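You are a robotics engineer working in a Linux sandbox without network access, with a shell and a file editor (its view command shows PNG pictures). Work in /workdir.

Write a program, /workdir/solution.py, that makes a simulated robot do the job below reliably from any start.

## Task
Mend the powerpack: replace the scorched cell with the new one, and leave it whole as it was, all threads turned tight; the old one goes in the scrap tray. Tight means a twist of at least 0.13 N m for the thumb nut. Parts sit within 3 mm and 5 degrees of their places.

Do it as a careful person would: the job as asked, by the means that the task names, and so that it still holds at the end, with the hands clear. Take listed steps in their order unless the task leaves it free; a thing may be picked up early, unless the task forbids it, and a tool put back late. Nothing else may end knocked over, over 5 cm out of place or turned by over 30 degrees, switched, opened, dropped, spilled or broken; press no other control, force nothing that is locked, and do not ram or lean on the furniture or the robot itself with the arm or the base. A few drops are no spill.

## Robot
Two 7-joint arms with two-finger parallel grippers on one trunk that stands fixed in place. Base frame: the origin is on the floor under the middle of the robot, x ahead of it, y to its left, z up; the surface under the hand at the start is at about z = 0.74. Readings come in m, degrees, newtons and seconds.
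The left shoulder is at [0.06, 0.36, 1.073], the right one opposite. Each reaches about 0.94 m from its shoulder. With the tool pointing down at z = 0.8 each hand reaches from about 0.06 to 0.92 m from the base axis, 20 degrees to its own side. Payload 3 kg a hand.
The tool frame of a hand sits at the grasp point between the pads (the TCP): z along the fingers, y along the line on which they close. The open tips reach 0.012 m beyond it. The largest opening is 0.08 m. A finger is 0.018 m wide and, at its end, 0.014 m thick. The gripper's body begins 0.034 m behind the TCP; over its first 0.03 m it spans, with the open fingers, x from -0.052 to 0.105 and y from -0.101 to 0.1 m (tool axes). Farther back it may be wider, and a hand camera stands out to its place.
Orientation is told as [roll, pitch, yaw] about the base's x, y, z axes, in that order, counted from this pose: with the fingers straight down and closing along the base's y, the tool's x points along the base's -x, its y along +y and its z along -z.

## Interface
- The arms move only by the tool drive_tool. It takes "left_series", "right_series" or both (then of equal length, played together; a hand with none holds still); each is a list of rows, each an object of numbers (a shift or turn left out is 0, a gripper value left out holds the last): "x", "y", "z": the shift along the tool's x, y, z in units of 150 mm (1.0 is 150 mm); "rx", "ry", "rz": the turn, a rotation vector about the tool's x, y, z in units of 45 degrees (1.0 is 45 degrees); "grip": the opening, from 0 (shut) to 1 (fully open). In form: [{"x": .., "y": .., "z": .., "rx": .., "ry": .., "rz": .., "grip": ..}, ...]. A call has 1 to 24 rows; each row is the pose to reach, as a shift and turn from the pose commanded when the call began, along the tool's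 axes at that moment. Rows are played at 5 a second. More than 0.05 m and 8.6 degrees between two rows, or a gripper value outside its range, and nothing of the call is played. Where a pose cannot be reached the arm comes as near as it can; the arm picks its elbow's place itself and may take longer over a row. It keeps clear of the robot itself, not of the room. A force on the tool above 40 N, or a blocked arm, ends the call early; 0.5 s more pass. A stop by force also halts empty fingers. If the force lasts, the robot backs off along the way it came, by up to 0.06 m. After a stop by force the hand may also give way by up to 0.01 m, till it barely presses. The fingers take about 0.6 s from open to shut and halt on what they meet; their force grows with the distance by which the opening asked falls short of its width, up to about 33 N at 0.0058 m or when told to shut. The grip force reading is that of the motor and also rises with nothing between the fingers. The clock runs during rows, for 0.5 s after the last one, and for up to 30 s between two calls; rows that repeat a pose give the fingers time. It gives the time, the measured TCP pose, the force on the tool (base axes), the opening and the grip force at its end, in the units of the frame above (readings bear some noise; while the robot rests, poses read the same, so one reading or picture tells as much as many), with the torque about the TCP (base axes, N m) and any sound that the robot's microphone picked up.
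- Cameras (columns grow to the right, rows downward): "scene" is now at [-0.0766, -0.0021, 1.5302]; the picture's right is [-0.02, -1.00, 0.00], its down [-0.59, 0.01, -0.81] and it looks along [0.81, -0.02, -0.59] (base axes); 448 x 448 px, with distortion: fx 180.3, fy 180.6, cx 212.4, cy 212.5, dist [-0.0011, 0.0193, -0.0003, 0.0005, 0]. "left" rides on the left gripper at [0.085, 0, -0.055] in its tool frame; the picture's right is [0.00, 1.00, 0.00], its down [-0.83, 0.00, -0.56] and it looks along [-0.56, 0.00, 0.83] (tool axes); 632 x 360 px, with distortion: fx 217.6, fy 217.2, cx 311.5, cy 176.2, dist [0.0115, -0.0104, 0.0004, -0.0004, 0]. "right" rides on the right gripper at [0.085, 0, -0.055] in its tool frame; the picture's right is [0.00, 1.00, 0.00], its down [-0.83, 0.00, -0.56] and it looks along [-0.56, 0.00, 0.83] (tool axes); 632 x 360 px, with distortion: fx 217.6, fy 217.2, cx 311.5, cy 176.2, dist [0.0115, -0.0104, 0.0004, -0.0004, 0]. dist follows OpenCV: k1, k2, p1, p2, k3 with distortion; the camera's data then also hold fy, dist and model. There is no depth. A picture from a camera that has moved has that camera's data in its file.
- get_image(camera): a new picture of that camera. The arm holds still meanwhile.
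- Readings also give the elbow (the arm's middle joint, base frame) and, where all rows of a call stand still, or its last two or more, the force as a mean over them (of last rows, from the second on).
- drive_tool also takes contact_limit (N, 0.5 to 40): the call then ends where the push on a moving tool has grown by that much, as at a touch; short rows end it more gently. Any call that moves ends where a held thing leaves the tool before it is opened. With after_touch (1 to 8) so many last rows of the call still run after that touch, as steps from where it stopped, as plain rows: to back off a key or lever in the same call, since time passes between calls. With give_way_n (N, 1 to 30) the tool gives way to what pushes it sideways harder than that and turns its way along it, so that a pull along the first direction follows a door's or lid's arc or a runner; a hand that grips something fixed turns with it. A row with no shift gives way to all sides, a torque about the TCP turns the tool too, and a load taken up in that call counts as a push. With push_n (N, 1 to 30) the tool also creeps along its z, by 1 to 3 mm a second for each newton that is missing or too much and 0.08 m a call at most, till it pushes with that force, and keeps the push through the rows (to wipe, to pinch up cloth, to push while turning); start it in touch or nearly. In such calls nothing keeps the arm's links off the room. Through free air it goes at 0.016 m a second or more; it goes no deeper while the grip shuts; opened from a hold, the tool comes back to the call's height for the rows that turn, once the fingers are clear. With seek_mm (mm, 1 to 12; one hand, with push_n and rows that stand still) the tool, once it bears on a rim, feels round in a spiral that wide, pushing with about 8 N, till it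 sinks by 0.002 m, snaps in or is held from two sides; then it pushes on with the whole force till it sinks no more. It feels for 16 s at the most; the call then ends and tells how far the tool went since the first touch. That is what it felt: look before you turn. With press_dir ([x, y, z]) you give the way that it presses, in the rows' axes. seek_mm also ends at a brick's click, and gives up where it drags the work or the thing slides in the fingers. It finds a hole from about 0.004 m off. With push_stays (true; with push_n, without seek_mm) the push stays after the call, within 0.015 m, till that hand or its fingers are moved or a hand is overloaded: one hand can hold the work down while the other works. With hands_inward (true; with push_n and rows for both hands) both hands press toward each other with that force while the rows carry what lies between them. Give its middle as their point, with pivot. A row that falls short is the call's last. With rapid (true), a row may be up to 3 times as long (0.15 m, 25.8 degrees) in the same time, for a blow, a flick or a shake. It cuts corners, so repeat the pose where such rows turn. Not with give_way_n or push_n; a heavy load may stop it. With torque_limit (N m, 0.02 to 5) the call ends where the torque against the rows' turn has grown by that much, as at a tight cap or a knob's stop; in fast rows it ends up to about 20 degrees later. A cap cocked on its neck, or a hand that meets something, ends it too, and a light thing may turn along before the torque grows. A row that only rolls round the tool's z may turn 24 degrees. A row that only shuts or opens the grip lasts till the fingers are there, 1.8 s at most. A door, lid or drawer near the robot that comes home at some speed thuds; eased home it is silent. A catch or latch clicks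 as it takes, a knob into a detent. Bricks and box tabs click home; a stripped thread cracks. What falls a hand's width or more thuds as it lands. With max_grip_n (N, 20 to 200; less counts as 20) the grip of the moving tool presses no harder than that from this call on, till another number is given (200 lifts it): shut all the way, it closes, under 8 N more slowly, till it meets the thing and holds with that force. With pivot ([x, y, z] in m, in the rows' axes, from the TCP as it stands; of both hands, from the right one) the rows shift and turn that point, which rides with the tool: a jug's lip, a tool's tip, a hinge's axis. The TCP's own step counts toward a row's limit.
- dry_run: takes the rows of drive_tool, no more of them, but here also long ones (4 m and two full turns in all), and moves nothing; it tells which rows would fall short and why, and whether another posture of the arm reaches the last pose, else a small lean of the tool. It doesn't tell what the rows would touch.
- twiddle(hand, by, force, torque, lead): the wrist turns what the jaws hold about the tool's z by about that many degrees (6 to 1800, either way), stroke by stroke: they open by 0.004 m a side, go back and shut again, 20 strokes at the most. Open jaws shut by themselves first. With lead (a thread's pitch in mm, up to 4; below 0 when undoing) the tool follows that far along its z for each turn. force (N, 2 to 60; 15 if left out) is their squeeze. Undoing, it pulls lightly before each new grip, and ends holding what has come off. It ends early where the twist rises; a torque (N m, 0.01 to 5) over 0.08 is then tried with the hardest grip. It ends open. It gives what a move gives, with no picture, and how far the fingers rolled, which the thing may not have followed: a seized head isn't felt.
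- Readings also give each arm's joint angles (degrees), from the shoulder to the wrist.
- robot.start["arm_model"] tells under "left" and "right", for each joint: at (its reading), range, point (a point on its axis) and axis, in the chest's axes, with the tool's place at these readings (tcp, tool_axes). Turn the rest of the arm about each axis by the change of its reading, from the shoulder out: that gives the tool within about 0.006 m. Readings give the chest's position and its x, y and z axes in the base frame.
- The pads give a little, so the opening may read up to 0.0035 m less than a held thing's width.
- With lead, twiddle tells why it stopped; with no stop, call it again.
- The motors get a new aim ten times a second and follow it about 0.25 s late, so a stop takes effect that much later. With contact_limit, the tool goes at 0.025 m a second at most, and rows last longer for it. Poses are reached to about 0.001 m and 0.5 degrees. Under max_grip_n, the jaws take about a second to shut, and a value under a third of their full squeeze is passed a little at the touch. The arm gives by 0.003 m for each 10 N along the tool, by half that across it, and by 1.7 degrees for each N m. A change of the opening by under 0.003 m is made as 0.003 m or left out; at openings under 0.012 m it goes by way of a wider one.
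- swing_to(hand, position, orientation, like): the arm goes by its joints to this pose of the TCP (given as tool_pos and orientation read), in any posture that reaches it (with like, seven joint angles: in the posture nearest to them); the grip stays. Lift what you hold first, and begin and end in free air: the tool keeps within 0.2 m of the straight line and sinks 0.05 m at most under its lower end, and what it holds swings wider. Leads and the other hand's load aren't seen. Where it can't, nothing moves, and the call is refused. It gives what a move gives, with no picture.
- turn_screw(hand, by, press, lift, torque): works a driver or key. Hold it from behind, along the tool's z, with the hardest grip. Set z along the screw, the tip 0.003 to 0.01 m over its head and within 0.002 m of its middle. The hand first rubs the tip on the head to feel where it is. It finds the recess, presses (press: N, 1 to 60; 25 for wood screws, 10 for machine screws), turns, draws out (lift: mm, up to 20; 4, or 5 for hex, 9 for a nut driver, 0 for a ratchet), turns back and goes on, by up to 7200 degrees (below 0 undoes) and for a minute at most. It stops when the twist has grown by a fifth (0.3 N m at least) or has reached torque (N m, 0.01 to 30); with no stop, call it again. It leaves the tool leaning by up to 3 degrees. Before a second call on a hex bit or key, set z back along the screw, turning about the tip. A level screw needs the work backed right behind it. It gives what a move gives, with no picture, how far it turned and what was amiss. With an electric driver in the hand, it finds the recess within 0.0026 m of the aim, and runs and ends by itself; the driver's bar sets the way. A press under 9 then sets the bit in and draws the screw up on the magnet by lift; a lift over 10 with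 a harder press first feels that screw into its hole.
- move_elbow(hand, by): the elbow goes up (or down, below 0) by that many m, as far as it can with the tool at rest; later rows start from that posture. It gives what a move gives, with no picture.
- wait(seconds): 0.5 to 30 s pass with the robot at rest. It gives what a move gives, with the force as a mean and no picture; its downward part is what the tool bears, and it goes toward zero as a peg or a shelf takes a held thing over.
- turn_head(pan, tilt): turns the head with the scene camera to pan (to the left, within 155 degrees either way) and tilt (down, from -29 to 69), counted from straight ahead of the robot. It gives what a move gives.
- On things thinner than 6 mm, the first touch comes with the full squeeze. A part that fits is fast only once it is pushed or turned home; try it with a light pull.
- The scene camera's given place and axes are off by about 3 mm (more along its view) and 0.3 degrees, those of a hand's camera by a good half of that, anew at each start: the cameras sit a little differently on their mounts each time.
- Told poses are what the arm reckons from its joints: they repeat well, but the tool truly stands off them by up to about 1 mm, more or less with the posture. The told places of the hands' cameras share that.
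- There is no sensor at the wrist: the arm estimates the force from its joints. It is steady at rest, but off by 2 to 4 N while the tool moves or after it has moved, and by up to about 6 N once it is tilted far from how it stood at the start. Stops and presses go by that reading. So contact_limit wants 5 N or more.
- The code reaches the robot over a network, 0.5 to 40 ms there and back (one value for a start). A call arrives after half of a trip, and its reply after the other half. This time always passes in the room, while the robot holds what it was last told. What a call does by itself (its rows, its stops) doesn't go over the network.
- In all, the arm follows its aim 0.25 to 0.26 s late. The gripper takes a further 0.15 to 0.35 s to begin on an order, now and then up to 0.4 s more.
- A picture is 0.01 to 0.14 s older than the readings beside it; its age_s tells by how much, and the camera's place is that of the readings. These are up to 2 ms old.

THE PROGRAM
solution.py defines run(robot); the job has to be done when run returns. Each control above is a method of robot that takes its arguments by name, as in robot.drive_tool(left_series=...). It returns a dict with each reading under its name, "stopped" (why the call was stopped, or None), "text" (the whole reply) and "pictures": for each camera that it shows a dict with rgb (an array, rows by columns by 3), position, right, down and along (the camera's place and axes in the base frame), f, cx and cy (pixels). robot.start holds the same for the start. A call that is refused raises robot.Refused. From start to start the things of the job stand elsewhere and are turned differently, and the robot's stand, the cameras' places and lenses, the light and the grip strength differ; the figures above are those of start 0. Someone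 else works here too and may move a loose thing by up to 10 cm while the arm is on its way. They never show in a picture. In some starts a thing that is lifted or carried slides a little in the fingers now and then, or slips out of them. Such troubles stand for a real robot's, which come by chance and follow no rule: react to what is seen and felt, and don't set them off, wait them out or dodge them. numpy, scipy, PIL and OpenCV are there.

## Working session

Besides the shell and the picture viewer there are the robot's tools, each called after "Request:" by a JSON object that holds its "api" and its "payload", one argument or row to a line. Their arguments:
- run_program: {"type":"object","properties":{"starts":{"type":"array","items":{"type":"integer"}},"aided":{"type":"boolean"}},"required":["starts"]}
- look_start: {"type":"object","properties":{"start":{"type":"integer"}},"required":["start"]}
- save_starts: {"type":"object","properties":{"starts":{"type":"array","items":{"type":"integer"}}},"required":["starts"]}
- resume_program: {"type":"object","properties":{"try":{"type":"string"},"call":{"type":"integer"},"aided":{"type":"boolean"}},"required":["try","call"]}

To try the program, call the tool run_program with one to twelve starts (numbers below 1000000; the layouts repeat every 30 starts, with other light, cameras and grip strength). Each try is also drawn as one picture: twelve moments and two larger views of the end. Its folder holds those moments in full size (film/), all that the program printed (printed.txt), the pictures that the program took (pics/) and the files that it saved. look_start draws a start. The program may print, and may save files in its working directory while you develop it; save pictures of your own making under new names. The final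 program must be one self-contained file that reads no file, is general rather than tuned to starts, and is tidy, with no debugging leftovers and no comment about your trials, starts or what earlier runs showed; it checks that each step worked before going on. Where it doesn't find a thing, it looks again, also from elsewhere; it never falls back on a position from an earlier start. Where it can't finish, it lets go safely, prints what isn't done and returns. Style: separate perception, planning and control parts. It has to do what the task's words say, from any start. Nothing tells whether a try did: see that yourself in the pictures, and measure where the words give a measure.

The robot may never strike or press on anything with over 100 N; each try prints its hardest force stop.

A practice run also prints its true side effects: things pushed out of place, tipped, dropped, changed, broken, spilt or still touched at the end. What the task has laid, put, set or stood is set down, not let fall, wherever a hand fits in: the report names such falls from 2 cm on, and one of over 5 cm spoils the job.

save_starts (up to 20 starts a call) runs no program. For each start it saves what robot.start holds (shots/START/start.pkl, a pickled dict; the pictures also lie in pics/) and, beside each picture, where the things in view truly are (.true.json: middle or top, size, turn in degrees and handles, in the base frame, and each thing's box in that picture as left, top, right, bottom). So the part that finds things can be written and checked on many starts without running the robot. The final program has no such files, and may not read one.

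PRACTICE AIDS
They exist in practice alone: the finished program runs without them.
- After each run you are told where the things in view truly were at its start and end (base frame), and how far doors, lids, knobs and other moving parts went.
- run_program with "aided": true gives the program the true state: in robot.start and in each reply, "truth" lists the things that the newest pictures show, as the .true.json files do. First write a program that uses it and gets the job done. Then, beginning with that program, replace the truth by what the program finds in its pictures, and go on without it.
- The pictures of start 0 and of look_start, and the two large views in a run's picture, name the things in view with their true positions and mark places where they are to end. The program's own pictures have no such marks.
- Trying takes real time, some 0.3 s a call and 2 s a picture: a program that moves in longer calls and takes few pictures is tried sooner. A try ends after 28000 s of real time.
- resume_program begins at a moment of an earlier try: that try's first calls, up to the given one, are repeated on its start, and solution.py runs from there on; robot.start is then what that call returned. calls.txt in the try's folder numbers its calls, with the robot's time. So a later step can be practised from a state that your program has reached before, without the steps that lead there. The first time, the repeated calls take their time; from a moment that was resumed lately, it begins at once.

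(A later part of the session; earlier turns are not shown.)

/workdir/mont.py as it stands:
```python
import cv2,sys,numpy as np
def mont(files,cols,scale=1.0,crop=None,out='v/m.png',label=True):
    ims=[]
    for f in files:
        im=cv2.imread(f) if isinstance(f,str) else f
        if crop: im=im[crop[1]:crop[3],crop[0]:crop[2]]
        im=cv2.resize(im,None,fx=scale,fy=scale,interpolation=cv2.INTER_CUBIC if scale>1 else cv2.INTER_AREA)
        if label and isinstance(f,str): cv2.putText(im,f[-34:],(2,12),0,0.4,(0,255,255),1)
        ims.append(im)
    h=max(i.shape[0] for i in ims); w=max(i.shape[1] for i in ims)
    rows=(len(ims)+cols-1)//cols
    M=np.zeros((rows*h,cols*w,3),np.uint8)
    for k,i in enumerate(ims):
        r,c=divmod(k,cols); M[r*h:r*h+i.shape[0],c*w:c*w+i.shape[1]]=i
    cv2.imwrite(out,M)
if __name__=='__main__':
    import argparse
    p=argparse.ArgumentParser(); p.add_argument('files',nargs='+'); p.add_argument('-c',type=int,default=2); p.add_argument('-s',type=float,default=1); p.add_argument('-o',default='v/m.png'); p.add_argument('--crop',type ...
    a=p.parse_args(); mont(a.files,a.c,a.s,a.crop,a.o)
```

```bash
cd /workdir; cat src/20_percept.py
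```

```text
# ====================================================================== perception

SURE = 0.4


def ramp(values, low, high):
    return np.clip((values - low) / (high - low), 0.0, 1.0)


class View:
    """One picture of a hand camera, taken with the hand at `frame`. `mount` is the shift and the turn,
    in its own axes, by which the camera is off its told place on the hand."""

    EYE = np.array([-0.085, 0.0, 0.055])
    AXES = np.array([[0.0, 1.0, 0.0], [0.82687, 0.0, 0.56239], [0.56239, 0.0, -0.82687]])

    def __init__(self, picture, frame, mount, gap):
        self.frame, self.mount = frame.copy(), mount.copy()
        self.focal = np.array([picture["f"], picture.get("fy", picture["f"])])
        self.centre = np.array([picture["cx"], picture["cy"]]) - 0.5
        self.lens = picture.get("dist", [0.0] * 5)
        rgb = np.asarray(picture["rgb"], np.float32)
        self.clear = self._beside_fingers(rgb.shape[:2], gap)
        self._read_colours(rgb)

    def _beside_fingers(self, size, gap):
        clear = np.ones(size, np.uint8)
        inner = gap / 2 * self.focal[0] / 0.118 - 5
        for side in (-1, 1):
            corners = np.array([(inner, 52), (inner + 58, 52), (inner + 175, 190), (inner + 20, 190), (inner, 125)])
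            cv2.fillPoly(clear, [np.int32(self.centre + corners * (side, 1))], 0)
        clear[:2], clear[-14:], clear[:, :2], clear[:, -2:] = 0, 0, 0, 0
        return clear.astype(np.float32)

    def _read_colours(self, rgb):
        """Traits (for edges) and shares from 0 to 1 (for areas), with the wood as the colour standard."""
        smooth = cv2.GaussianBlur(rgb, (0, 0), 0.7)
        r, g, b = np.log(smooth + 8).transpose(2, 0, 1)
        wood = (r - g > 0.05) & (r - g < 0.4) & (g - b > 0.2) & (g - b < 0.8) & (g > np.log(70)) & (self.clear > 0)
        if wood.mean() > 0.03:
            smooth *= np.array([190.0, 156.0, 103.0], np.float32) / np.median(smooth[wood], axis=0)
        red, green, blue = smooth.transpose(2, 0, 1)
        r, g, b = np.log(smooth + 8).transpose(2, 0, 1)
        self.traits = {"dark": -red, "pale": 1.5 * blue - 0.6 * red, "green": 1.6 * (green - 0.8 * red - 0.2 * blue),
                       "red": 1.5 * (red - 1.25 * green), "gold": red - blue, "grey": -150 * np.ptp([r, g, b], axis=0)}
        self.traits["shiny"] = self.traits["grey"] + self.traits["pale"] / 2
        brightest = smooth.max(axis=2)
        self.shares = {
            "dark": ramp(brightest, 115, 85) * ramp(r - g, 0.45, 0.3) * ramp(g - r, 0.3, 0.15),
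            "pale": ramp(blue, 65, 95) * ramp(r - b, 0.38, 0.22) * ramp(np.abs(r - g), 0.25, 0.15),
            "steel": ramp(blue, 30, 45) * ramp(r - b, 0.47, 0.37) * ramp(np.abs(r - g), 0.25, 0.15),
            "hole": ramp(ndimage.grey_closing(b, 9) - b, 0.05, 0.15),
            "green": ramp(g - r, -0.04, 0.1) * ramp(g - b, 0.1, 0.22),
            "red": np.maximum(ramp(r - g, 0.5, 0.75) * ramp(g - b, 0.45, 0.3), ramp(r - g, 0.26, 0.36) * ramp(g - b, 0.22, 0.14)),
            "orange": ramp(r - g, 0.44, 0.56) * ramp(g - b, 0.24, 0.34),
            "brown": ramp(brightest, 115, 90) * ramp(r - g, 0.15, 0.28) * ramp(g - b, 0.1, 0.25),
            "rust": ramp(brightest, 165, 140) * ramp(r - g, 0.26, 0.36) * ramp(r - g, 0.75, 0.6) * ramp(g - b, 0.15, 0.25),
            "wood": ramp(r - g, 0.04, 0.1) * ramp(r - g, 0.42, 0.34) * ramp(g - b, 0.16, 0.24) * ramp(g - b, 0.85, 0.75)
            * ramp(green, 50, 65),
        }
        unlike_wood = np.minimum(np.hypot(r - g - 0.19, g - b - 0.39), 0.3)
        self.traits["foreign"] = 250 * unlike_wood * (1 - self.shares["red"]) - 0.4 * red
        self.shares["ground"] = np.maximum(self.shares["wood"], self.shares["red"])
        self.shares["table"] = self.shares["wood"] * ramp(green, 90, 100)

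    def in_hand(self):
        """The same view, in the frame of the hand."""
        twin = copy.copy(self)
        twin.frame = at()
        return twin

    def without(self, points):
        """The same view, less what lies within the outline of these points."""
        twin = copy.copy(self)
        twin.clear = self.clear * ~self.silhouette(points, 4)
        return twin

    def placed(self, change=0.0):
        """The camera's place and its axes (as rows), with a change of its mount."""
        mount = self.mount + change
        return to_base(self.frame, self.EYE + mount[:3] @ self.AXES), turned(*mount[3:]) @ self.AXES @ turned(*self.frame[3:]).T

    def project(self, points, change=0.0):
        eye, axes = self.placed(change)
        local = (points - eye) @ axes.T
        depth = np.maximum(local[..., 2], 1e-4)
        x, y = np.clip(local[..., 0] / depth, -1.7, 1.7), np.clip(local[..., 1] / depth, -1.1, 1.1)
        k1, k2, p1, p2, k3 = self.lens
        r2 = x * x + y * y
        radial = 1 + r2 * (k1 + r2 * (k2 + r2 * k3))
        bent = np.stack([x * radial + 2 * p1 * x * y + p2 * (r2 + 2 * x * x),
                         y * radial + p1 * (r2 + 2 * y * y) + 2 * p2 * x * y], axis=-1)
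        return bent * self.focal + self.centre

    @staticmethod
    def sample(image, pixels):
        if pixels.size == 0:
            return np.zeros(pixels.shape[:-1], np.float32)
        grid = pixels.astype(np.float32).reshape(pixels.shape[0], -1, 2)
        return cv2.remap(image, grid, None, cv2.INTER_LINEAR, borderValue=0).reshape(pixels.shape[:-1])

    def share(self, colour, points, in_view=0.45):
        """How much of a colour (or "no" colour) shows at each set of points; nan where too few are in view."""
        u, v = np.moveaxis(np.rint(self.project(points)).astype(int), -1, 0)
        pixels = np.clip(v, 0, self.clear.shape[0] - 1), np.clip(u, 0, self.clear.shape[1] - 1)
        seen = self.clear[pixels]
        share = (self._shown(colour, pixels) * seen).sum(axis=-1) / np.maximum(seen.sum(axis=-1), 1)
        return np.where(seen.mean(axis=-1) > in_view, share, np.nan)

    def _shown(self, colour, pixels):
        share = self.shares[colour.removeprefix("no ")][pixels]
        return 1 - share if colour.startswith("no ") else share

    def silhouette(self, points, grown=0):
        """The pixels within the outline of these points, grown by so many."""
        mask = np.zeros(self.clear.shape, np.uint8)
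        cv2.fillConvexPoly(mask, cv2.convexHull(np.int32(np.rint(self.project(points) * 8))), 1, shift=3)
        return cv2.dilate(mask, cv2.getStructuringElement(cv2.MORPH_ELLIPSE, (2 * grown + 1,) * 2)) > 0

    def halo(self, colour, points):
        """How much of a colour shows just outside the outline of these points."""
        around = self.silhouette(points, 5) & ~self.silhouette(points, 2) & (self.clear > 0)
        return float(self._shown(colour, around).mean()) if around.any() else 0.0


class Edges:
    """The outline of a shape in one view, and where the picture shows it within `reach` pixels."""

    FAINT, STRONG = 3.0, 12.0

    def __init__(self, view, shape, pose, change, reach):
        self.view = view
        eye = view.placed(change)[0]
        own_eye = to_own(pose, eye)
        found = []
        for solid in (solid for solid in shape if solid.trait):
            points, along, outward = solid.outline(own_eye)
            seen = np.ones(len(points), bool)
            for other in (other for other in shape if other is not solid and other.high > other.low):
                seen &= ~other.hides(own_eye, points, 0.0008 if solid.high <= other.low + 1e-6 or other.trait is None else -0.0003)
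            pixels, ahead, beside = (view.project(to_base(pose, points + 1e-4 * way), change) for way in (0, along, outward))
            normal = unit((ahead - pixels)[:, ::-1] * (1, -1))
            normal *= np.sign((normal * (beside - pixels)).sum(axis=1))[:, None]
            seen &= view.sample(view.clear, pixels) > 0.99
            length = np.linalg.norm(ahead - pixels, axis=1) * Solid.SPACING / 1e-4
            offset, strength = self._search(view.traits[solid.trait], pixels[seen], normal[seen], reach)
            found.append((points[seen], pixels[seen], normal[seen], offset, strength, np.clip(length[seen] / 2, 0.1, 1.0)))
        self.points, self.pixels, self.normal, self.offset, self.strength, self.size = map(np.concatenate, zip(*found))

    def _search(self, trait, pixels, normal, reach):
        steps = np.arange(-reach - 1.5, reach + 1.6, 0.5)
        line = pixels[:, None] + steps[:, None] * normal[:, None]
        aside = normal[:, None, ::-1] * (1, -1)
        inside = self.view.sample(self.view.clear, line) > 0.99
        profile = sum(self.view.sample(trait, line + shift * aside) for shift in (-1, 0, 1)) / 3
        fall = (profile[:, :-4] - profile[:, 4:]) / 2 * (inside[:, :-4] & inside[:, 4:])
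        steps = steps[2:-2]
        peak = (fall[:, 1:-1] >= fall[:, :-2]) & (fall[:, 1:-1] > fall[:, 2:])
        merit = np.sqrt(np.maximum(fall[:, 1:-1], 0)) * peak * (1 - 0.5 * (steps[1:-1] / reach) ** 2)
        best, rows = merit.argmax(axis=1) + 1, np.arange(len(pixels))
        before, top, after = (fall[rows, best + shift] for shift in (-1, 0, 1))
        offset = steps[best] + 0.25 * (before - after) / np.minimum(before - 2 * top + after, -1e-6)
        return np.clip(offset, -reach, reach), ramp(top, self.FAINT, self.STRONG) * (merit[rows, best - 1] > 0)

    def misfit(self, pose, change):
        moved = self.view.project(to_base(pose, self.points), change) - self.pixels
        return (moved * self.normal).sum(axis=1) - self.offset


class Fit:
    """The pose at which a shape's outline lies on the edges of the views.

    `free` tells how far each part of the pose may be from the guess, `mount_free` the same for the
    camera's mount. `support` is the share of the outline that the pictures bear out."""

    NUDGE = np.array([1e-4] * 3 + [0.02] * 3 + [1e-4] * 3 + [0.02] * 3)

    def __init__(self, views, shape, guess, free=Thing.play, mount_free=(0,) * 6, reaches=(9, 6, 4, 3, 2)):
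        start = np.concatenate([guess, np.zeros(6)])
        spread = np.concatenate([free, mount_free]).astype(float)
        state, used = start.copy(), np.flatnonzero(spread)
        for reach in (*reaches, None):
            edges = [Edges(view, shape, state[:6], state[6:], reach or 2) for view in views]
            strength, size = (np.concatenate([getattr(e, name) for e in edges]) for name in ("strength", "size"))

            def misfit(values):
                return np.concatenate([e.misfit(values[:6], values[6:]) for e in edges])

            error = misfit(state)
            if reach is None or not len(error) or not len(used):
                continue
            slopes = np.stack([(misfit(state + self.NUDGE * np.eye(12)[k]) - error) / self.NUDGE[k] for k in used], axis=1)
            slopes, off, step = slopes * spread[used], (state - start)[used] / spread[used], np.zeros(len(used))
            for width in reach * np.array([2.0, 1.2, 0.8, 0.6, 0.6]):
                weight = strength * size * np.clip(1 - ((error + slopes @ step) / width) ** 2, 0, 1) ** 2
                weighted = slopes.T * weight
                step = -np.linalg.solve(weighted @ slopes + np.eye(len(used)), weighted @ error + off)
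            state[used] += step * spread[used]
        self.pose, self.mount_change, self.edges = state[:6], state[6:], edges
        self.seen = float(size.sum())
        self.support = float((size * np.sqrt(strength) * (np.abs(error) < 1.2)).sum() / max(self.seen, 8.0))


def marked_poses(view, thing, places):
    """The best few poses over these places of the table at which the view shows the thing's marks."""
    marks, (height, pitch) = thing.marks, thing.rest
    colour, least, points = marks[0]
    anchor = points.mean(axis=0) * (bool(pitch), 0, 1)
    anchors = np.column_stack([places, np.full(len(places), height + (turned(0.0, pitch, 0.0) @ anchor)[2])])
    anchors = anchors[view.share(colour, anchors[:, None] + points[::3] * 0.3 - anchor * 0.3) >= least / 2]
    (period, count), found, kept = (360, 12) if pitch == -90 else (thing.period, 4), [], []
    for yaw in np.arange(0, period, 7.5) if period else [0.0]:
        axes = turned(0.0, pitch, yaw)
        origins, score = anchors - axes @ anchor, np.zeros(len(anchors))
        for mark_colour, mark_least, mark_points in marks:
            share = view.share(mark_colour, origins[:, None] + mark_points @ axes.T)
            origins, score = origins[share >= mark_least], (score + share)[share >= mark_least]
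        found += [(score[k], at(*origins[k], 0.0, pitch, yaw)) for k in np.argsort(-score)[:60]]
    for _, pose in sorted(found, key=lambda entry: -entry[0]):
        if len(kept) < count and all(apart(pose, other) > 0.009 or abs(pose[5] - other[5]) > 20 for other in kept):
            kept.append(pose)
    return kept


def recognise(view, thing, guess, reaches=(9, 6, 4, 3, 2)):
    """How surely the view shows the thing near the guessed pose (0: not at all), and its pose there."""
    fit = Fit([view], thing.shape, guess, thing.play, reaches=reaches)
    short = (any(view.share(colour, to_base(fit.pose, points)) < least for colour, least, points in thing.marks)
             or not all(view.share(colour, to_base(fit.pose, points), 0.8) >= least for colour, least, points in thing.details))
    halo = view.halo(thing.surround, to_base(fit.pose, thing.hull))
    return (0.0 if short or fit.seen < 8 or halo < 0.3 else thing.trust * fit.support * np.sqrt(halo)), fit.pose


def open_places(view, state, places, others):
    """Those of the places at which the thing can lie in this state, and where the view does not show
    one of the others that may be taken for it."""
    height = state.rest[0]
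    if height < TABLE + HOLDER_TOP:
        alike = [other for other in others if isinstance(other, Pack) or not (state.period or other.period)]
        for other, hull in ((other, hull) for other in alike for hull in other.relief):
            view = view.without(to_base(other.pose, hull))
    else:
        pack = next((other for other in others if isinstance(other, Pack) and other.lid != bool(state.period)), None)
        if pack is None:
            return places[:0]
        places = places[(np.abs(to_own(pack.pose, places)[:, :2]) < (0.078, 0.024)).all(axis=1)]
        for end, rise in pack.nuts.items():
            view = view.without(to_base(pack.pose, ring(NUT_RADIUS, NUT_SEAT + NUT_HEIGHT + rise, end * STUD_X)))
    return places[~np.isnan(view.share("wood", places[:, None] + (0.0, 0.0, height + 0.012 - TABLE)))]


def detect(view, thing, places, others):
    """The surest sight of the thing over these places of the table, as `recognise` gives it."""
    sights = []
    for state in thing.states():
        guesses = marked_poses(view, state, open_places(view, state, places, others)[:, :2])
        if guesses and thing.pose is not None and not thing.lost and np.allclose(thing.pose[[2, 4]], state.rest):
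            guesses.append(thing.pose)
        sights += [recognise(view, state, guess, (6, 4, 3, 2)) for guess in guesses]
    sureness, pose = max(sights, key=lambda sight: sight[0], default=(0.0, None))
    if sureness >= SURE and thing.strayed and thing.underside and shows_underside(view, thing, pose):
        pose = at(*to_base(pose, [0.0, 0.0, thing.hull[:, 2].max()]), -pose[3], pose[4] - 180, pose[5])
    return sureness, pose


def shows_underside(view, thing, pose):
    return Fit([view], thing.underside, pose, (0.003, 0.004, 0, 0, 0, 2), reaches=(5, 4, 3, 2)).support > 0.6


def read_pack(view, pack):
    """The pack as the view shows it at its pose, with what is on it."""
    seen = max(pack.states(), key=lambda state: recognise(view, state, pack.pose, (3, 2))[0])
    if seen.lid:
        rises = {end: read_nut(view, pack.pose, end) for end in ENDS}
        seen.nuts = {end: rise for end, rise in rises.items() if rise is not None}
    elif not seen.frame:
        seen.cells = read_sockets(view, pack.pose)
    seen.pose = Fit([view], seen.shape, pack.pose, reaches=(3, 2)).pose
    return seen


def read_nut(view, pack_pose, end):
    """How high the nut at this end stands above its seat; None if there is none."""
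    seat = compose(pack_pose, at(end * STUD_X, 0.0, NUT_SEAT))
    fit = Fit([view], nut_shape(trait="pale"), seat + at(z=0.003), (0.0004, 0.0004, 0.01, 0, 0, 0), reaches=(6, 4, 3, 2))
    there = fit.support > 0.4 and view.share("pale", to_base(fit.pose, ring(0.0068, NUT_HEIGHT))) > 0.5
    return fit.pose[2] - seat[2] if there else None


def read_sockets(view, pack_pose):
    """For each socket that holds a cell, whether that is scorched."""
    cells = {}
    for socket, x in enumerate(SOCKET_X):
        core = to_base(pack_pose, lattice([x - 0.003, x, x + 0.003], [0.0], np.linspace(0.026, 0.04, 6)))
        top = to_base(pack_pose, ring(0.006, SOCKET_FLOOR + CELL_TOP, x))
        if view.share("green", core) > 0.3 and view.share("pale", top) > 0.4:
            cells[socket] = False
        elif view.share("brown", core) > 0.35:
            cells[socket] = True
    return cells


def frame_shows(view, pack_pose):
    """Whether a low view from the side shows the frame under the lid."""
    side = np.sign(to_own(pack_pose, view.placed()[0])[1]) * Frame.width / 2
    bands = [lattice(np.linspace(-0.06, 0.06, 25), [side], [FRAME_SEAT + z]) for z in (0.0, 0.0015, 0.003, 0.0045)]
    return np.nanmax(view.share("orange", to_base(pack_pose, np.array(bands)))) > 0.3


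def lettered_way(view, lid_pose):
    """The lid's pose, turned so that the lettering is on the side of its +x."""
    strokes, ways = ndimage.white_tophat(view.traits["pale"], 7), [lid_pose, compose(lid_pose, at(yaw=180))]
    return max(ways, key=lambda pose: view.sample(strokes, view.project(to_base(pose, Lid.LETTERING))).mean())


def read_hold(view, thing, hold):
    """The pose of a held thing in the frame of the hand: the former one, unless it has clearly slid."""
    firm = (0.0003, 0.0005, 0.0002, 0, 0, 0)
    free = (0.004, 0.0005, 0.003, 0.5, 5, 2) if thing.period else (0.0003, 0.0005, 0.004, 0, 0, 0)
    stayed = Fit([view.in_hand()], thing.shape, hold, firm, reaches=(2,))
    slid = Fit([view.in_hand()], thing.shape, hold, free, reaches=(16, 11, 7, 4, 3, 2))
    moved = np.abs(to_base(slid.pose, thing.hull) - to_base(hold, thing.hull)).max()
    return slid.pose if moved > 0.0015 and slid.support > max(stayed.support + 0.15, 0.45) else hold
```

```bash
cd /workdir; cat dev/tools.py dev/show.py; python3 dev/show.py 053_start76:53,57,59 053_start79:78,82,84
```

```text
import json,glob,os,sys
import numpy as np, cv2
np.set_printoptions(suppress=True,linewidth=200,precision=2)
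src=''.join(open(f).read() for f in sorted(glob.glob('/workdir/src/*.py')))
exec(compile(src,'src','exec'),globals())
def F(p): return 'None' if p is None else '[%.1f %.1f %.1f | %.1f %.1f %.1f]'%(p[0]*1e3,p[1]*1e3,p[2]*1e3,*p[3:])
def entries(run):
    """log entries with their picture files"""
    run=run if '/' in run else '/workdir/runs/'+run
    log=json.load(open(run+'/log.json'))
    fs={s:[f for f in sorted(glob.glob(run+'/pics/*_%s.png'%s),key=lambda f:int(os.path.basename(f).split('_')[0])) if not os.path.basename(f).startswith('000_')] for s in ('left','right')}
    for s in fs:
        L=[l for l in log if l['side']==s]
        if len(L)==len(fs[s]):
            for l,f in zip(L,fs[s]): l['file']=f
        else:
            P=[(f,np.array(json.load(open(f[:-4]+'.json'))['position'])) for f in fs[s]]; k=0
            for l in L:
                eye=to_base(np.array(l['pose']),View.EYE)
                while k<len(P) and np.linalg.norm(P[k][1]-eye)>0.006: k+=1
                if k<len(P): l['file']=P[k][0]; k+=1
    last={s:[l for l in log if l['side']==s][-1]['mount'] for s in fs if any(l['side']==s for l in log)}
    for l in log: l['final']=last[l['side']]; l['by']=[x for x in l['by'] if x!='_look2']
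    return [l for l in log if 'file' in l]
def view(l,final=True):
    f=l['file']; d=json.load(open(f[:-4]+'.json')); d['rgb']=cv2.imread(f)[:,:,::-1].copy()
    v=View(d,np.array(l['pose']),np.array(l['final' if final else 'mount']),l['gap']); v.rgb=d['rgb']; v.log=l; return v
def true(l,name,near=None):
    c=[x for x in l['truth'] or [] if x['name']==name and 'centre' in x]
    if near is not None: c.sort(key=lambda x:np.hypot(x['centre'][0]-near[0],x['centre'][1]-near[1]))
    return c[0] if c else None
def draw(e,s=3,pad=25,crop=True):
    im=cv2.resize(e.view.rgb[:,:,::-1],None,fx=s,fy=s,interpolation=cv2.INTER_CUBIC)
    q=lambda p:tuple(np.int32(np.round(((p+0.5)*s-0.5)*16)).tolist())
    for p,n,o,st in zip(e.pixels,e.normal,e.offset,e.strength):
        cv2.circle(im,q(p),16,(0,255,0) if st>0.3 and abs(o)<1.2 else (0,0,255),-1,cv2.LINE_AA,4)
        if st>0.3: cv2.line(im,q(p),q(p+n*o*4),(0,255,255),1,cv2.LINE_AA,4)
    if crop and len(e.pixels):
        l,t=np.maximum(0,(e.pixels.min(0)-pad)*s).astype(int); r,b=((e.pixels.max(0)+pad)*s).astype(int); im=im[t:b,l:r]
    return im
sys.path.insert(0,'/workdir')
from mont import mont
from tools import *
ims=[]
for a in sys.argv[1:]:
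    run,ns=a.split(':'); f={l['n']:l['file'] for l in entries(run)}
    for n in map(int,ns.split(',')):
        k=min(f,key=lambda x:abs(x-n)); im=cv2.imread(f[k]); cv2.putText(im,'%s %d'%(run,k),(2,12),0,0.45,(0,255,255),1); ims.append(im)
mont(ims,2,1.25 if len(ims)<=4 else 1.1,out='/workdir/v/a.png')
```

View /workdir/v/a.png

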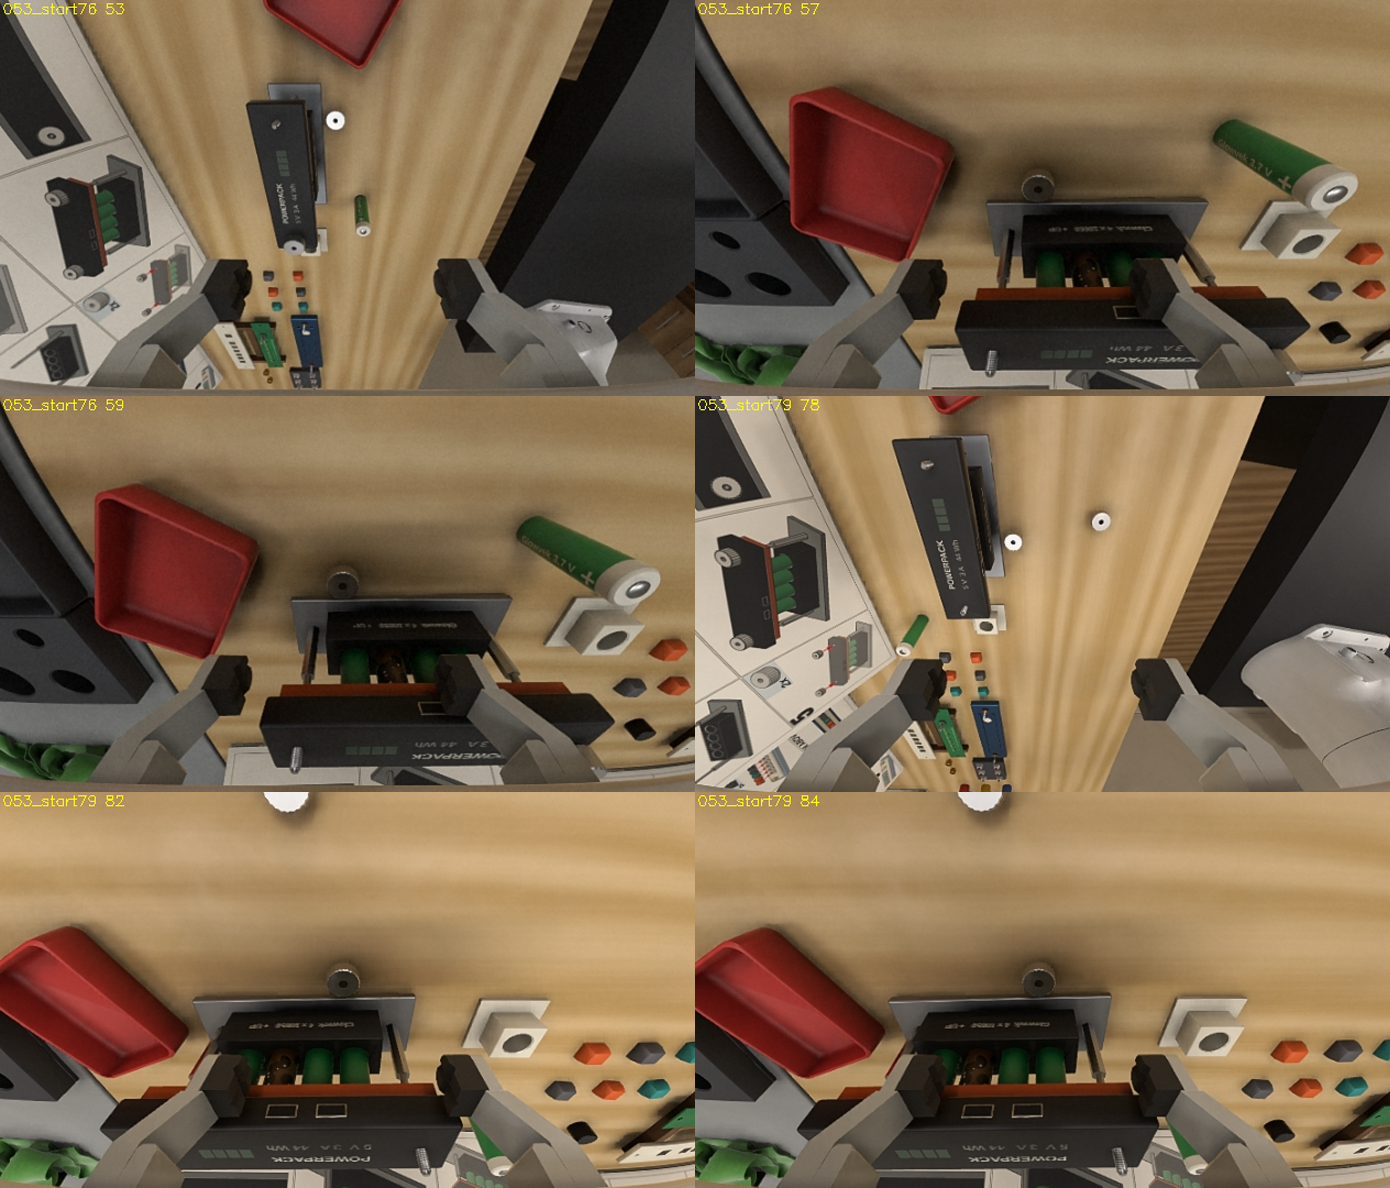

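```bash
cd /workdir; sed -n 300,365p runs/053_start79/trace.txt | cut -c1-170; echo; sed -n '/DROP/,$p' runs/053_start64/trace.txt | cut -c1-190 | head -90
```

```text
1885.5   #828 sight thumb nut False [581.1 375.0 750.2 | 0.0 -90.0 172.7] true [0.52, 0.132, 0.746] yaw 67.0 tilt 0
1891.9   #830 sight thumb nut False [520.7 132.1 753.0 | 0.0 -180.0 0.0] true [0.52, 0.132, 0.746] yaw 67.0 tilt 0
1900.1   #833 sight thumb nut False [520.7 132.1 753.0 | 0.0 -180.0 0.0] true [0.52, 0.132, 0.746] yaw 67.0 tilt 0
1907.9   #836 sight thumb nut False [520.7 132.1 753.0 | 0.0 -180.0 0.0] true [0.352, 0.06, 0.751] yaw -180.0 tilt 90
1912.6   #839 sight thumb nut False [520.7 132.1 753.0 | 0.0 -180.0 0.0] true [0.352, 0.06, 0.751] yaw -180.0 tilt 90
1920.3   #842 sight thumb nut False [520.7 132.1 753.0 | 0.0 -180.0 0.0] true [0.52, 0.132, 0.746] yaw 67.0 tilt 0
1925.4   #844 sight thumb nut False [520.7 132.1 753.0 | 0.0 -180.0 0.0] true [0.52, 0.132, 0.746] yaw 67.0 tilt 0
1930.5   #846 sight thumb nut True [561.8 134.1 840.2 | 0.0 -90.0 352.4] true [0.52, 0.132, 0.746] yaw 67.0 tilt 0
1936.9   #849 sight thumb nut True [519.2 132.3 753.0 | 0.0 -180.0 0.0] true [0.52, 0.132, 0.746] yaw 67.0 tilt 0
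1945.0   #853 sight thumb nut True [519.3 131.9 740.0 | 0.0 0.0 0.0] true [0.52, 0.132, 0.746] yaw 67.0 tilt 0
1947.3   #855 sight thumb nut True [519.2 132.0 740.0 | 0.0 0.0 0.0] true [0.52, 0.132, 0.746] yaw 67.0 tilt 0
1964.3   #862 take r 0.0199 [3.4 0.0 -16.4 | -0.0 -20.1 0.0] hand 20 180
1967.4 #865 set_down [424.0 100.0 740.0 | 0.0 0.0 180.0]
1978.9   #870 touch 7.9 over 748.6 [421.4 99.8 756.5 | 0.1 20.1 180.1]
1988.5   #877 sight thumb nut True [424.1 99.8 740.0 | 0.0 0.0 0.0] true [0.424, 0.1, 0.746] yaw 67.0 tilt 0
1997.7   #882 pack [561.2 104.9 740.0 | 0.0 0.0 91.1] lid {} true [0.562, 0.105, 0.79] yaw -89.0 tilt 0
1997.7 #882 replace_nut -1
1997.7 #882 pick_up thumb nut None
2005.2   #886 sight thumb nut True [424.2 99.8 740.0 | 0.0 0.0 0.0] true [0.424, 0.1, 0.746] yaw 67.0 tilt 0
2010.7   #890 take r 0.0199 [0.5 0.0 -14.1 | 0.0 -0.0 -0.0] hand 0 45
2012.0 #891 seat [-63.0 0.0 95.0 | 0.0 0.0 0.0] 0.099 0.002
2019.2   #897 hold same [0.5 0.0 -14.1 | 0.0 -0.0 -0.0] centre [561.9  42.5 871.4] true [0.562, 0.042, 0.871] yaw 113.0 tilt 0
2025.3   #902 touch 6.5 over 842.1 [562.8 41.1 848.6 | -0.1 0.0 91.0]
2091.3   #905 twiddle 1080.0 0.12 -> 1080.0 [0.563, 0.0407, 0.8454] [-0.2, 0.2, -89.9] None
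2153.0   #906 twiddle 900.0 0.12 -> 900.0 [0.5614, 0.0399, 0.8441] [0.4, 0.1, -90.9] None
2162.1   #913 pack [561.3 103.0 740.0 | 0.0 0.0 90.4] lid {-1: 0.6} true [0.562, 0.103, 0.79] yaw -90.0 tilt 0
2162.1 #913 replace_nut 1
2162.1 #913 pick_up thumb nut None
2171.2   #917 sight thumb nut True [352.2 54.3 750.2 | 0.0 -90.0 264.4] true [0.352, 0.06, 0.751] yaw -180.0 tilt 90
2179.3   #923 take r 0.0195 [-6.3 0.0 -3.5 | -0.0 -89.8 180.0] hand 0 84
2182.3 #926 set_down [416.0 104.0 750.2 | 0.0 -90.0 330.0]
2194.8   #931 touch 7.8 over 745.7 [410.6 107.6 753.5 | -0.1 0.3 149.8]
2199.5   #935 sight thumb nut True [414.3 102.7 750.2 | 0.0 -90.0 333.5] true [0.409, 0.106, 0.751] yaw -119.0 tilt 90
2201.5 #936 pick_up thumb nut None
2210.9   #940 sight thumb nut True [414.3 101.5 750.2 | 0.0 -90.0 326.9] true [0.409, 0.106, 0.751] yaw -119.0 tilt 90
2228.8   #949 take r 0.0191 [-6.9 -0.0 -3.3 | 0.0 -89.9 180.0] hand 0 147
2231.8 #952 set_down [416.0 108.0 750.2 | 0.0 -90.0 330.0]
2238.7   #956 touch 8.0 over 745.5 [409.9 111.5 753.5 | 0.2 0.0 150.0]
2243.5   #960 sight thumb nut True [415.5 107.8 750.2 | 0.0 -90.0 328.4] true [0.41, 0.111, 0.75] yaw -122.0 tilt 90
2245.2 #961 pick_up thumb nut None
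2246.4   #963 sight thumb nut True [415.5 107.7 750.2 | 0.0 -90.0 327.6] true [0.41, 0.111, 0.75] yaw -122.0 tilt 90
2252.8   #967 take r 0.0191 [-6.6 0.0 -3.7 | -0.0 -89.9 180.0] hand 0 147
2255.8 #970 set_down [416.0 108.0 750.2 | 0.0 -90.0 330.0]
2262.8   #974 touch 7.9 over 745.9 [410.5 111.3 753.8 | 0.2 0.1 149.9]
2267.6   #978 sight thumb nut True [419.4 112.9 750.2 | 0.0 -90.0 331.9] true [0.414, 0.116, 0.751] yaw -120.0 tilt 90
2269.6 #979 pick_up thumb nut None
2279.1   #983 sight thumb nut True [418.9 111.5 750.2 | 0.0 -90.0 323.8] true [0.414, 0.116, 0.751] yaw -120.0 tilt 90
2296.9   #992 take r 0.0199 [-6.4 0.0 -3.0 | 180.0 -89.8 0.0] hand -0 144
2300.1 #995 set_down [416.0 100.0 750.2 | 0.0 -90.0 330.0]
2310.7   #1000 touch 7.4 over 745.3 [410.3 103.7 752.7 | 0.0 -0.1 150.2]
2315.4   #1004 sight thumb nut True [417.4 101.6 750.2 | 0.0 -90.0 326.0] true [0.412, 0.105, 0.751] yaw -121.0 tilt 90
2317.1 #1005 pick_up thumb nut None
2318.3   #1007 sight thumb nut True [417.2 101.5 750.2 | 0.0 -90.0 324.1] true [0.412, 0.105, 0.751] yaw -121.0 tilt 90
2324.4   #1011 take r 0.0195 [-6.5 0.0 -2.7 | -0.0 -89.8 180.0] hand 0 144
2327.4 #1014 set_down [416.0 100.0 750.2 | 0.0 -90.0 330.0]
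2334.3   #1018 touch 8.2 over 744.9 [410.3 103.8 753.1 | 0.1 -0.1 149.9]
2339.1   #1022 sight thumb nut True [416.2 100.2 750.2 | 0.0 -90.0 328.0] true [0.411, 0.104, 0.75] yaw -120.0 tilt 90
2341.0 #1023 pick_up thumb nut None
2342.3   #1025 sight thumb nut True [416.2 100.0 750.2 | 0.0 -90.0 327.0] true [0.411, 0.104, 0.75] yaw -120.0 tilt 90
2350.2   #1031 take r 0.0191 [-6.4 -0.0 -3.9 | 0.0 -89.9 180.0] hand 0 147
2353.2 #1034 set_down [416.0 100.0 750.2 | 0.0 -90.0 330.0]
2360.1   #1038 touch 7.4 over 746.1 [410.4 103.5 753.5 | -0.1 0.2 150.2]
2364.9   #1042 sight thumb nut True [412.2 93.6 750.2 | 0.0 -90.0 328.5] true [0.407, 0.097, 0.75] yaw -119.0 tilt 90
2366.8 #1043 pick_up thumb nut None
2368.0   #1045 sight thumb nut True [412.1 93.2 750.2 | 0.0 -90.0 330.0] true [0.407, 0.097, 0.75] yaw -119.0 tilt 90
2384.6   #1052 take r 0.0195 [5.4 0.0 -10.4 | 0.0 -60.0 0.0] hand -30 -30

 533.5 DROP lid #97 [543.9 120.4 879.8 | 0.1 0.1 49.4] ['move', 'travel', 'set_down', 'g', 'park']
 536.3 PRINT While trying to take the lid off: the lid has left the fingers.
 539.3 LANDED #102 [('frame', [0.612, 0.005, 0.81], 0, -89.0), ('t lid', [0.562, 0.094, 0.75], 4, -101.0)]
 539.3   #102 pack [612.7 4.8 740.0 | 0.0 0.0 91.0] frame {} true [0.612, 0.005, 0.79] yaw -89.0 tilt 0
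 539.3 #102 search lid
 544.1   #105 sight lid False [532.7 139.6 740.0 | 0.0 0.0 42.2] true [0.562, 0.094, 0.75] yaw -101.0 tilt 4
 548.3   #107 sight lid True [564.5 93.1 740.0 | 0.0 0.0 78.7] true [0.562, 0.094, 0.75] yaw -101.0 tilt 4
 555.6   #111 sight lid True [562.7 94.0 740.0 | 0.0 0.0 78.9] true [0.562, 0.094, 0.75] yaw -101.0 tilt 4
 555.6 #111 clear_away lid
 555.6 #111 pick_up lid [0.0 0.0 0.0 | 0.0 0.0 0.0]
 557.7   #113 sight lid True [562.4 94.1 740.0 | 0.0 0.0 78.9] true [0.562, 0.094, 0.75] yaw -101.0 tilt 4
 568.4   #120 touch 21.3 over 752.5 [572.7 148.1 773.8 | -0.4 -0.3 78.9]
 568.4 #120 drag_out lid
 568.4 PRINT While trying to put the lid on a free place: the fingers met something on the way down.
 573.9   #124 pack [613.2 4.7 740.0 | 0.0 0.0 91.1] frame {} true [0.612, 0.005, 0.79] yaw -89.0 tilt 0
 573.9 #124 search lid
 579.2   #127 sight lid True [561.9 92.8 740.0 | 0.0 0.0 78.9] true [0.561, 0.094, 0.75] yaw -101.0 tilt 4
 581.6   #129 sight lid True [562.2 93.1 740.0 | 0.0 0.0 79.0] true [0.561, 0.094, 0.75] yaw -101.0 tilt 4
 581.6 #129 clear_away lid
 581.6 #129 pick_up lid [0.0 0.0 0.0 | 0.0 0.0 0.0]
 583.7   #131 sight lid True [561.6 93.4 740.0 | 0.0 0.0 79.1] true [0.561, 0.094, 0.75] yaw -101.0 tilt 4
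 594.7   #138 touch 21.3 over 752.5 [572.2 147.2 773.8 | -0.5 -0.2 78.9]
 594.7 #138 drag_out lid
 594.7 PRINT While trying to put the lid on a free place: the fingers met something on the way down.
 600.3   #142 pack [612.9 4.8 740.0 | 0.0 0.0 90.8] frame {} true [0.612, 0.005, 0.79] yaw -89.0 tilt 0
 600.3 #142 search lid
 605.2   #145 sight lid True [562.2 93.1 740.0 | 0.0 0.0 78.9] true [0.561, 0.094, 0.75] yaw -101.0 tilt 4
 607.2   #147 sight lid True [561.7 93.4 740.0 | 0.0 0.0 79.1] true [0.561, 0.094, 0.75] yaw -101.0 tilt 4
 607.2 #147 clear_away lid
 607.2 #147 pick_up lid [0.0 0.0 0.0 | 0.0 0.0 0.0]
 608.7   #149 sight lid True [561.6 93.2 740.0 | 0.0 0.0 79.0] true [0.561, 0.094, 0.75] yaw -101.0 tilt 4
 619.7   #156 touch 21.2 over 752.5 [572.3 147.4 773.7 | -0.3 -0.3 79.0]
 619.7 #156 drag_out lid
 619.7 PRINT While trying to put the lid on a free place: the fingers met something on the way down.
 625.2   #160 pack [613.1 4.6 740.0 | 0.0 0.0 90.9] frame {} true [0.612, 0.005, 0.79] yaw -89.0 tilt 0
 625.2 #160 search lid
 630.5   #163 sight lid True [561.4 92.6 740.0 | 0.0 0.0 79.1] true [0.561, 0.093, 0.75] yaw -101.0 tilt 4
 632.8   #165 sight lid True [561.5 93.1 740.0 | 0.0 0.0 79.2] true [0.561, 0.093, 0.75] yaw -101.0 tilt 4
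 632.8 #165 clear_away lid
 632.8 #165 pick_up lid [0.0 0.0 0.0 | 0.0 0.0 0.0]
 634.2   #167 sight lid True [561.1 93.1 740.0 | 0.0 0.0 79.2] true [0.561, 0.093, 0.75] yaw -101.0 tilt 4
 645.0   #174 touch 21.1 over 752.5 [570.9 146.4 773.6 | -0.2 -0.1 79.2]
 645.0 #174 drag_out lid
 645.0 PRINT While trying to put the lid on a free place: the fingers met something on the way down.
 650.5   #178 pack [613.1 4.6 740.0 | 0.0 0.0 91.1] frame {} true [0.612, 0.005, 0.79] yaw -89.0 tilt 0
 650.5 #178 search lid
 655.3   #181 sight lid True [560.8 91.9 740.0 | 0.0 0.0 79.2] true [0.56, 0.092, 0.75] yaw -101.0 tilt 4
 657.4   #183 sight lid True [560.6 92.0 740.0 | 0.0 0.0 79.2] true [0.56, 0.092, 0.75] yaw -101.0 tilt 4
 657.4 #183 clear_away lid
 657.4 #183 pick_up lid [0.0 0.0 0.0 | 0.0 0.0 0.0]
 658.9   #185 sight lid True [560.3 92.3 740.0 | 0.0 0.0 79.3] true [0.56, 0.092, 0.75] yaw -101.0 tilt 4
 669.7   #192 touch 21.3 over 752.5 [571.2 147.0 773.8 | -0.4 -0.2 79.3]
 669.7 #192 drag_out lid
 669.7 PRINT While trying to put the lid on a free place: the fingers met something on the way down.
 675.1   #196 pack [613.0 4.7 740.0 | 0.0 0.0 91.1] frame {} true [0.612, 0.005, 0.79] yaw -89.0 tilt 0
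 675.1 #196 search lid
 680.3   #199 sight lid True [561.0 91.4 740.0 | 0.0 0.0 78.8] true [0.56, 0.092, 0.75] yaw -101.0 tilt 4
 682.7   #201 sight lid True [560.7 91.3 740.0 | 0.0 0.0 79.0] true [0.56, 0.092, 0.75] yaw -101.0 tilt 4
 682.7 #201 clear_away lid
 682.7 #201 pick_up lid [0.0 0.0 0.0 | 0.0 0.0 0.0]
 682.7 #201 drag_out lid
 682.7 PRINT While trying to put the lid on a free place: the lid lay where the fingers could not grip it.
 688.6   #205 pack [612.9 4.4 740.0 | 0.0 0.0 91.0] frame {} true [0.612, 0.005, 0.79] yaw -89.0 tilt 0
 688.6 #205 search lid
 693.7   #208 sight lid True [560.7 91.0 740.0 | 0.0 0.0 78.9] true [0.56, 0.092, 0.75] yaw -101.0 tilt 4
 696.0   #210 sight lid True [560.5 91.2 740.0 | 0.0 0.0 78.9] true [0.56, 0.092, 0.75] yaw -101.0 tilt 4
 696.0 #210 clear_away lid
 696.0 #210 pick_up lid [0.0 0.0 0.0 | 0.0 0.0 0.0]
 696.0 #210 drag_out lid
 696.0 PRINT While trying to put the lid on a free place: the lid lay where the fingers could not grip it.
 701.8   #214 pack [612.9 4.4 740.0 | 0.0 0.0 90.9] frame {} true [0.612, 0.005, 0.79] yaw -89.0 tilt 0
 701.8 #214 search lid
 706.5   #217 sight lid True [560.7 91.0 740.0 | 0.0 0.0 78.9] true [0.56, 0.092, 0.75] yaw -101.0 tilt 4
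 708.9   #219 sight lid True [560.6 91.3 740.0 | 0.0 0.0 78.9] true [0.56, 0.092, 0.75] yaw -101.0 tilt 4
 708.9 #219 clear_away lid
 708.9 #219 pick_up lid [0.0 0.0 0.0 | 0.0 0.0 0.0]
 708.9 #219 drag_out lid
 708.9 PRINT While trying to put the lid on a free place: the lid lay where the fingers could not grip it.
 714.8   #223 pack [613.2 4.3 740.0 | 0.0 0.0 91.0] frame {} true [0.612, 0.005, 0.79] yaw -89.0 tilt 0
 714.8 #223 search lid
 719.6   #226 sight lid True [561.1 91.0 740.0 | 0.0 0.0 78.8] true [0.56, 0.092, 0.75] yaw -101.0 tilt 4
 722.2   #228 sight lid True [560.7 91.0 740.0 | 0.0 0.0 78.9] true [0.56, 0.092, 0.75] yaw -101.0 tilt 4
 722.2 PRINT Stopped: too many tries to put the lid on a free place.
 729.8 PRINT Not done: put the lid on a free place; take the frame off; put the scorched cell in the tray; put the new cell in; put the frame back; put the lid back; screw the first thumb nu
 729.8 end
```

```bash
cd /workdir; sed -n '/DROP scorched/,$p' runs/053_start63/trace.txt | cut -c1-190 | head -40; cat dev/m1.py
```

```text
 600.0 DROP scorched cell #140 [482.1 -46.6 950.1 | 0.0 0.0 88.1] ['move', 'travel', 'look_from', 'close_in', 'scrap_old']
 602.2 PRINT While trying to put the scorched cell in the tray: the scorched cell has left the fingers.
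 606.3 LANDED #145 [(' cell', [0.516, -0.032, 0.751], 95, -93.0)]
 606.3   #145 pack [508.8 55.9 740.0 | 0.0 0.0 88.1] o-oo {} true [0.51, 0.056, 0.79] yaw -92.0 tilt 0
 606.3 #145 search scorched cell
 612.0   #148 sight scorched cell False [475.2 -69.7 740.0 | 0.0 0.0 88.2] true [0.516, -0.032, 0.751] yaw -93.0 tilt 95
 616.2   #150 sight scorched cell False [475.2 -69.7 740.0 | 0.0 0.0 88.2] true [0.516, -0.032, 0.751] yaw -93.0 tilt 95
 623.7   #153 sight scorched cell False [475.2 -69.7 740.0 | 0.0 0.0 88.2] true [0.516, -0.032, 0.751] yaw -93.0 tilt 95
 632.0   #157 sight scorched cell False [475.2 -69.7 740.0 | 0.0 0.0 88.2] true [0.516, -0.032, 0.751] yaw -93.0 tilt 95
 639.4   #160 sight scorched cell False [475.2 -69.7 740.0 | 0.0 0.0 88.2] true [0.516, -0.032, 0.751] yaw -93.0 tilt 95
 642.0   #162 sight scorched cell False [475.2 -69.7 740.0 | 0.0 0.0 88.2] true [0.516, -0.032, 0.751] yaw -93.0 tilt 95
 649.3   #165 sight scorched cell False [475.2 -69.7 740.0 | 0.0 0.0 88.2] true [0.516, -0.032, 0.751] yaw -93.0 tilt 95
 653.8   #167 sight scorched cell False [475.2 -69.7 740.0 | 0.0 0.0 88.2] true [0.516, -0.032, 0.751] yaw -93.0 tilt 95
 658.4   #169 sight scorched cell True [548.4 -37.8 748.8 | 0.0 -90.0 339.2] true [0.516, -0.032, 0.751] yaw -93.0 tilt 95
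 666.8   #173 sight scorched cell False [548.4 -37.8 748.8 | 0.0 -90.0 339.2] true [0.516, -0.032, 0.751] yaw -93.0 tilt 95
 672.4   #177 sight scorched cell False [548.4 -37.8 748.8 | 0.0 -90.0 339.2] true [0.516, -0.032, 0.751] yaw -93.0 tilt 95
 672.4   #177 sight scorched cell True [548.4 -37.8 748.8 | 0.0 -90.0 339.2] true [0.516, -0.032, 0.751] yaw -93.0 tilt 95
 678.9   #181 sight scorched cell False [548.4 -37.8 748.8 | 0.0 -90.0 339.2] true [0.516, -0.032, 0.751] yaw -93.0 tilt 95
 684.2   #185 sight scorched cell False [548.4 -37.8 748.8 | 0.0 -90.0 339.2] true [0.516, -0.032, 0.751] yaw -93.0 tilt 95
 684.2   #185 sight scorched cell True [548.4 -37.8 748.8 | 0.0 -90.0 339.2] true [0.516, -0.032, 0.751] yaw -93.0 tilt 95
 690.4   #189 sight scorched cell False [548.4 -37.8 748.8 | 0.0 -90.0 339.2] true [0.516, -0.032, 0.751] yaw -93.0 tilt 95
 695.4   #193 sight scorched cell False [548.4 -37.8 748.8 | 0.0 -90.0 339.2] true [0.516, -0.032, 0.751] yaw -93.0 tilt 95
 695.4   #193 sight scorched cell True [548.4 -37.8 748.8 | 0.0 -90.0 339.2] true [0.516, -0.032, 0.751] yaw -93.0 tilt 95
 702.8   #197 sight scorched cell False [548.4 -37.8 748.8 | 0.0 -90.0 339.2] true [0.516, -0.032, 0.751] yaw -93.0 tilt 95
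 708.5   #201 sight scorched cell False [548.4 -37.8 748.8 | 0.0 -90.0 339.2] true [0.516, -0.032, 0.751] yaw -93.0 tilt 95
 708.5   #201 sight scorched cell True [548.4 -37.8 748.8 | 0.0 -90.0 339.2] true [0.516, -0.032, 0.751] yaw -93.0 tilt 95
 715.5   #205 sight scorched cell False [548.4 -37.8 748.8 | 0.0 -90.0 339.2] true [0.516, -0.032, 0.751] yaw -93.0 tilt 95
 720.8   #209 sight scorched cell False [548.4 -37.8 748.8 | 0.0 -90.0 339.2] true [0.516, -0.032, 0.751] yaw -93.0 tilt 95
 720.8   #209 sight scorched cell True [548.4 -37.8 748.8 | 0.0 -90.0 339.2] true [0.516, -0.032, 0.751] yaw -93.0 tilt 95
 727.4   #213 sight scorched cell False [548.4 -37.8 748.8 | 0.0 -90.0 339.2] true [0.516, -0.032, 0.751] yaw -93.0 tilt 95
 732.7   #217 sight scorched cell False [548.4 -37.8 748.8 | 0.0 -90.0 339.2] true [0.516, -0.032, 0.751] yaw -93.0 tilt 95
 732.7   #217 sight scorched cell True [548.4 -37.8 748.8 | 0.0 -90.0 339.2] true [0.516, -0.032, 0.751] yaw -93.0 tilt 95
 738.5   #221 sight scorched cell False [548.4 -37.8 748.8 | 0.0 -90.0 339.2] true [0.516, -0.032, 0.751] yaw -93.0 tilt 95
 743.9   #225 sight scorched cell False [548.4 -37.8 748.8 | 0.0 -90.0 339.2] true [0.516, -0.032, 0.751] yaw -93.0 tilt 95
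 743.9   #225 sight scorched cell True [548.4 -37.8 748.8 | 0.0 -90.0 339.2] true [0.516, -0.032, 0.751] yaw -93.0 tilt 95
 750.4   #229 sight scorched cell False [548.4 -37.8 748.8 | 0.0 -90.0 339.2] true [0.516, -0.032, 0.751] yaw -93.0 tilt 95
 755.9   #233 sight scorched cell False [548.4 -37.8 748.8 | 0.0 -90.0 339.2] true [0.516, -0.032, 0.751] yaw -93.0 tilt 95
 780.9 #246 search scorched cell
 784.6   #249 sight scorched cell False [475.2 -69.7 740.0 | 0.0 0.0 88.2] true [0.516, -0.032, 0.751] yaw -93.0 tilt 95
 789.0   #251 sight scorched cell False [475.2 -69.7 740.0 | 0.0 0.0 88.2] true [0.516, -0.032, 0.751] yaw -93.0 tilt 95
from tools import *
run=sys.argv[1]; E=entries(run); T=Table([])
for l in E:
    if l['n']>int(sys.argv[2]): break
    v=view(l)
    if l['held']:
        th={'lid':Lid,'frame':Frame,'thumb nut':Nut,'new cell':Cell,'scorched cell':ScorchedCell}[l['held']]('x'); v=v.without(to_base(np.array(l['pose']),to_base(np.array(l['hold']),th.hull)))
    T.note(v)
im=np.uint8(T.bare[::-1,::-1]*200)[:,:,None].repeat(3,2).copy()
ok=(reaches('right',T.POINTS)&(T.POINTS[:,0]>0.33)).reshape(T.bare.shape)[::-1,::-1]; im[ok,1]+=50
cv2.imwrite('/workdir/v/a.png',cv2.resize(im,None,fx=3,fy=3,interpolation=cv2.INTER_NEAREST))
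```

```bash
cd /workdir; python3 dev/show.py 053_start63:148,150,169,173,177 053_start64:107,111,122
```

```text
(no output)
```

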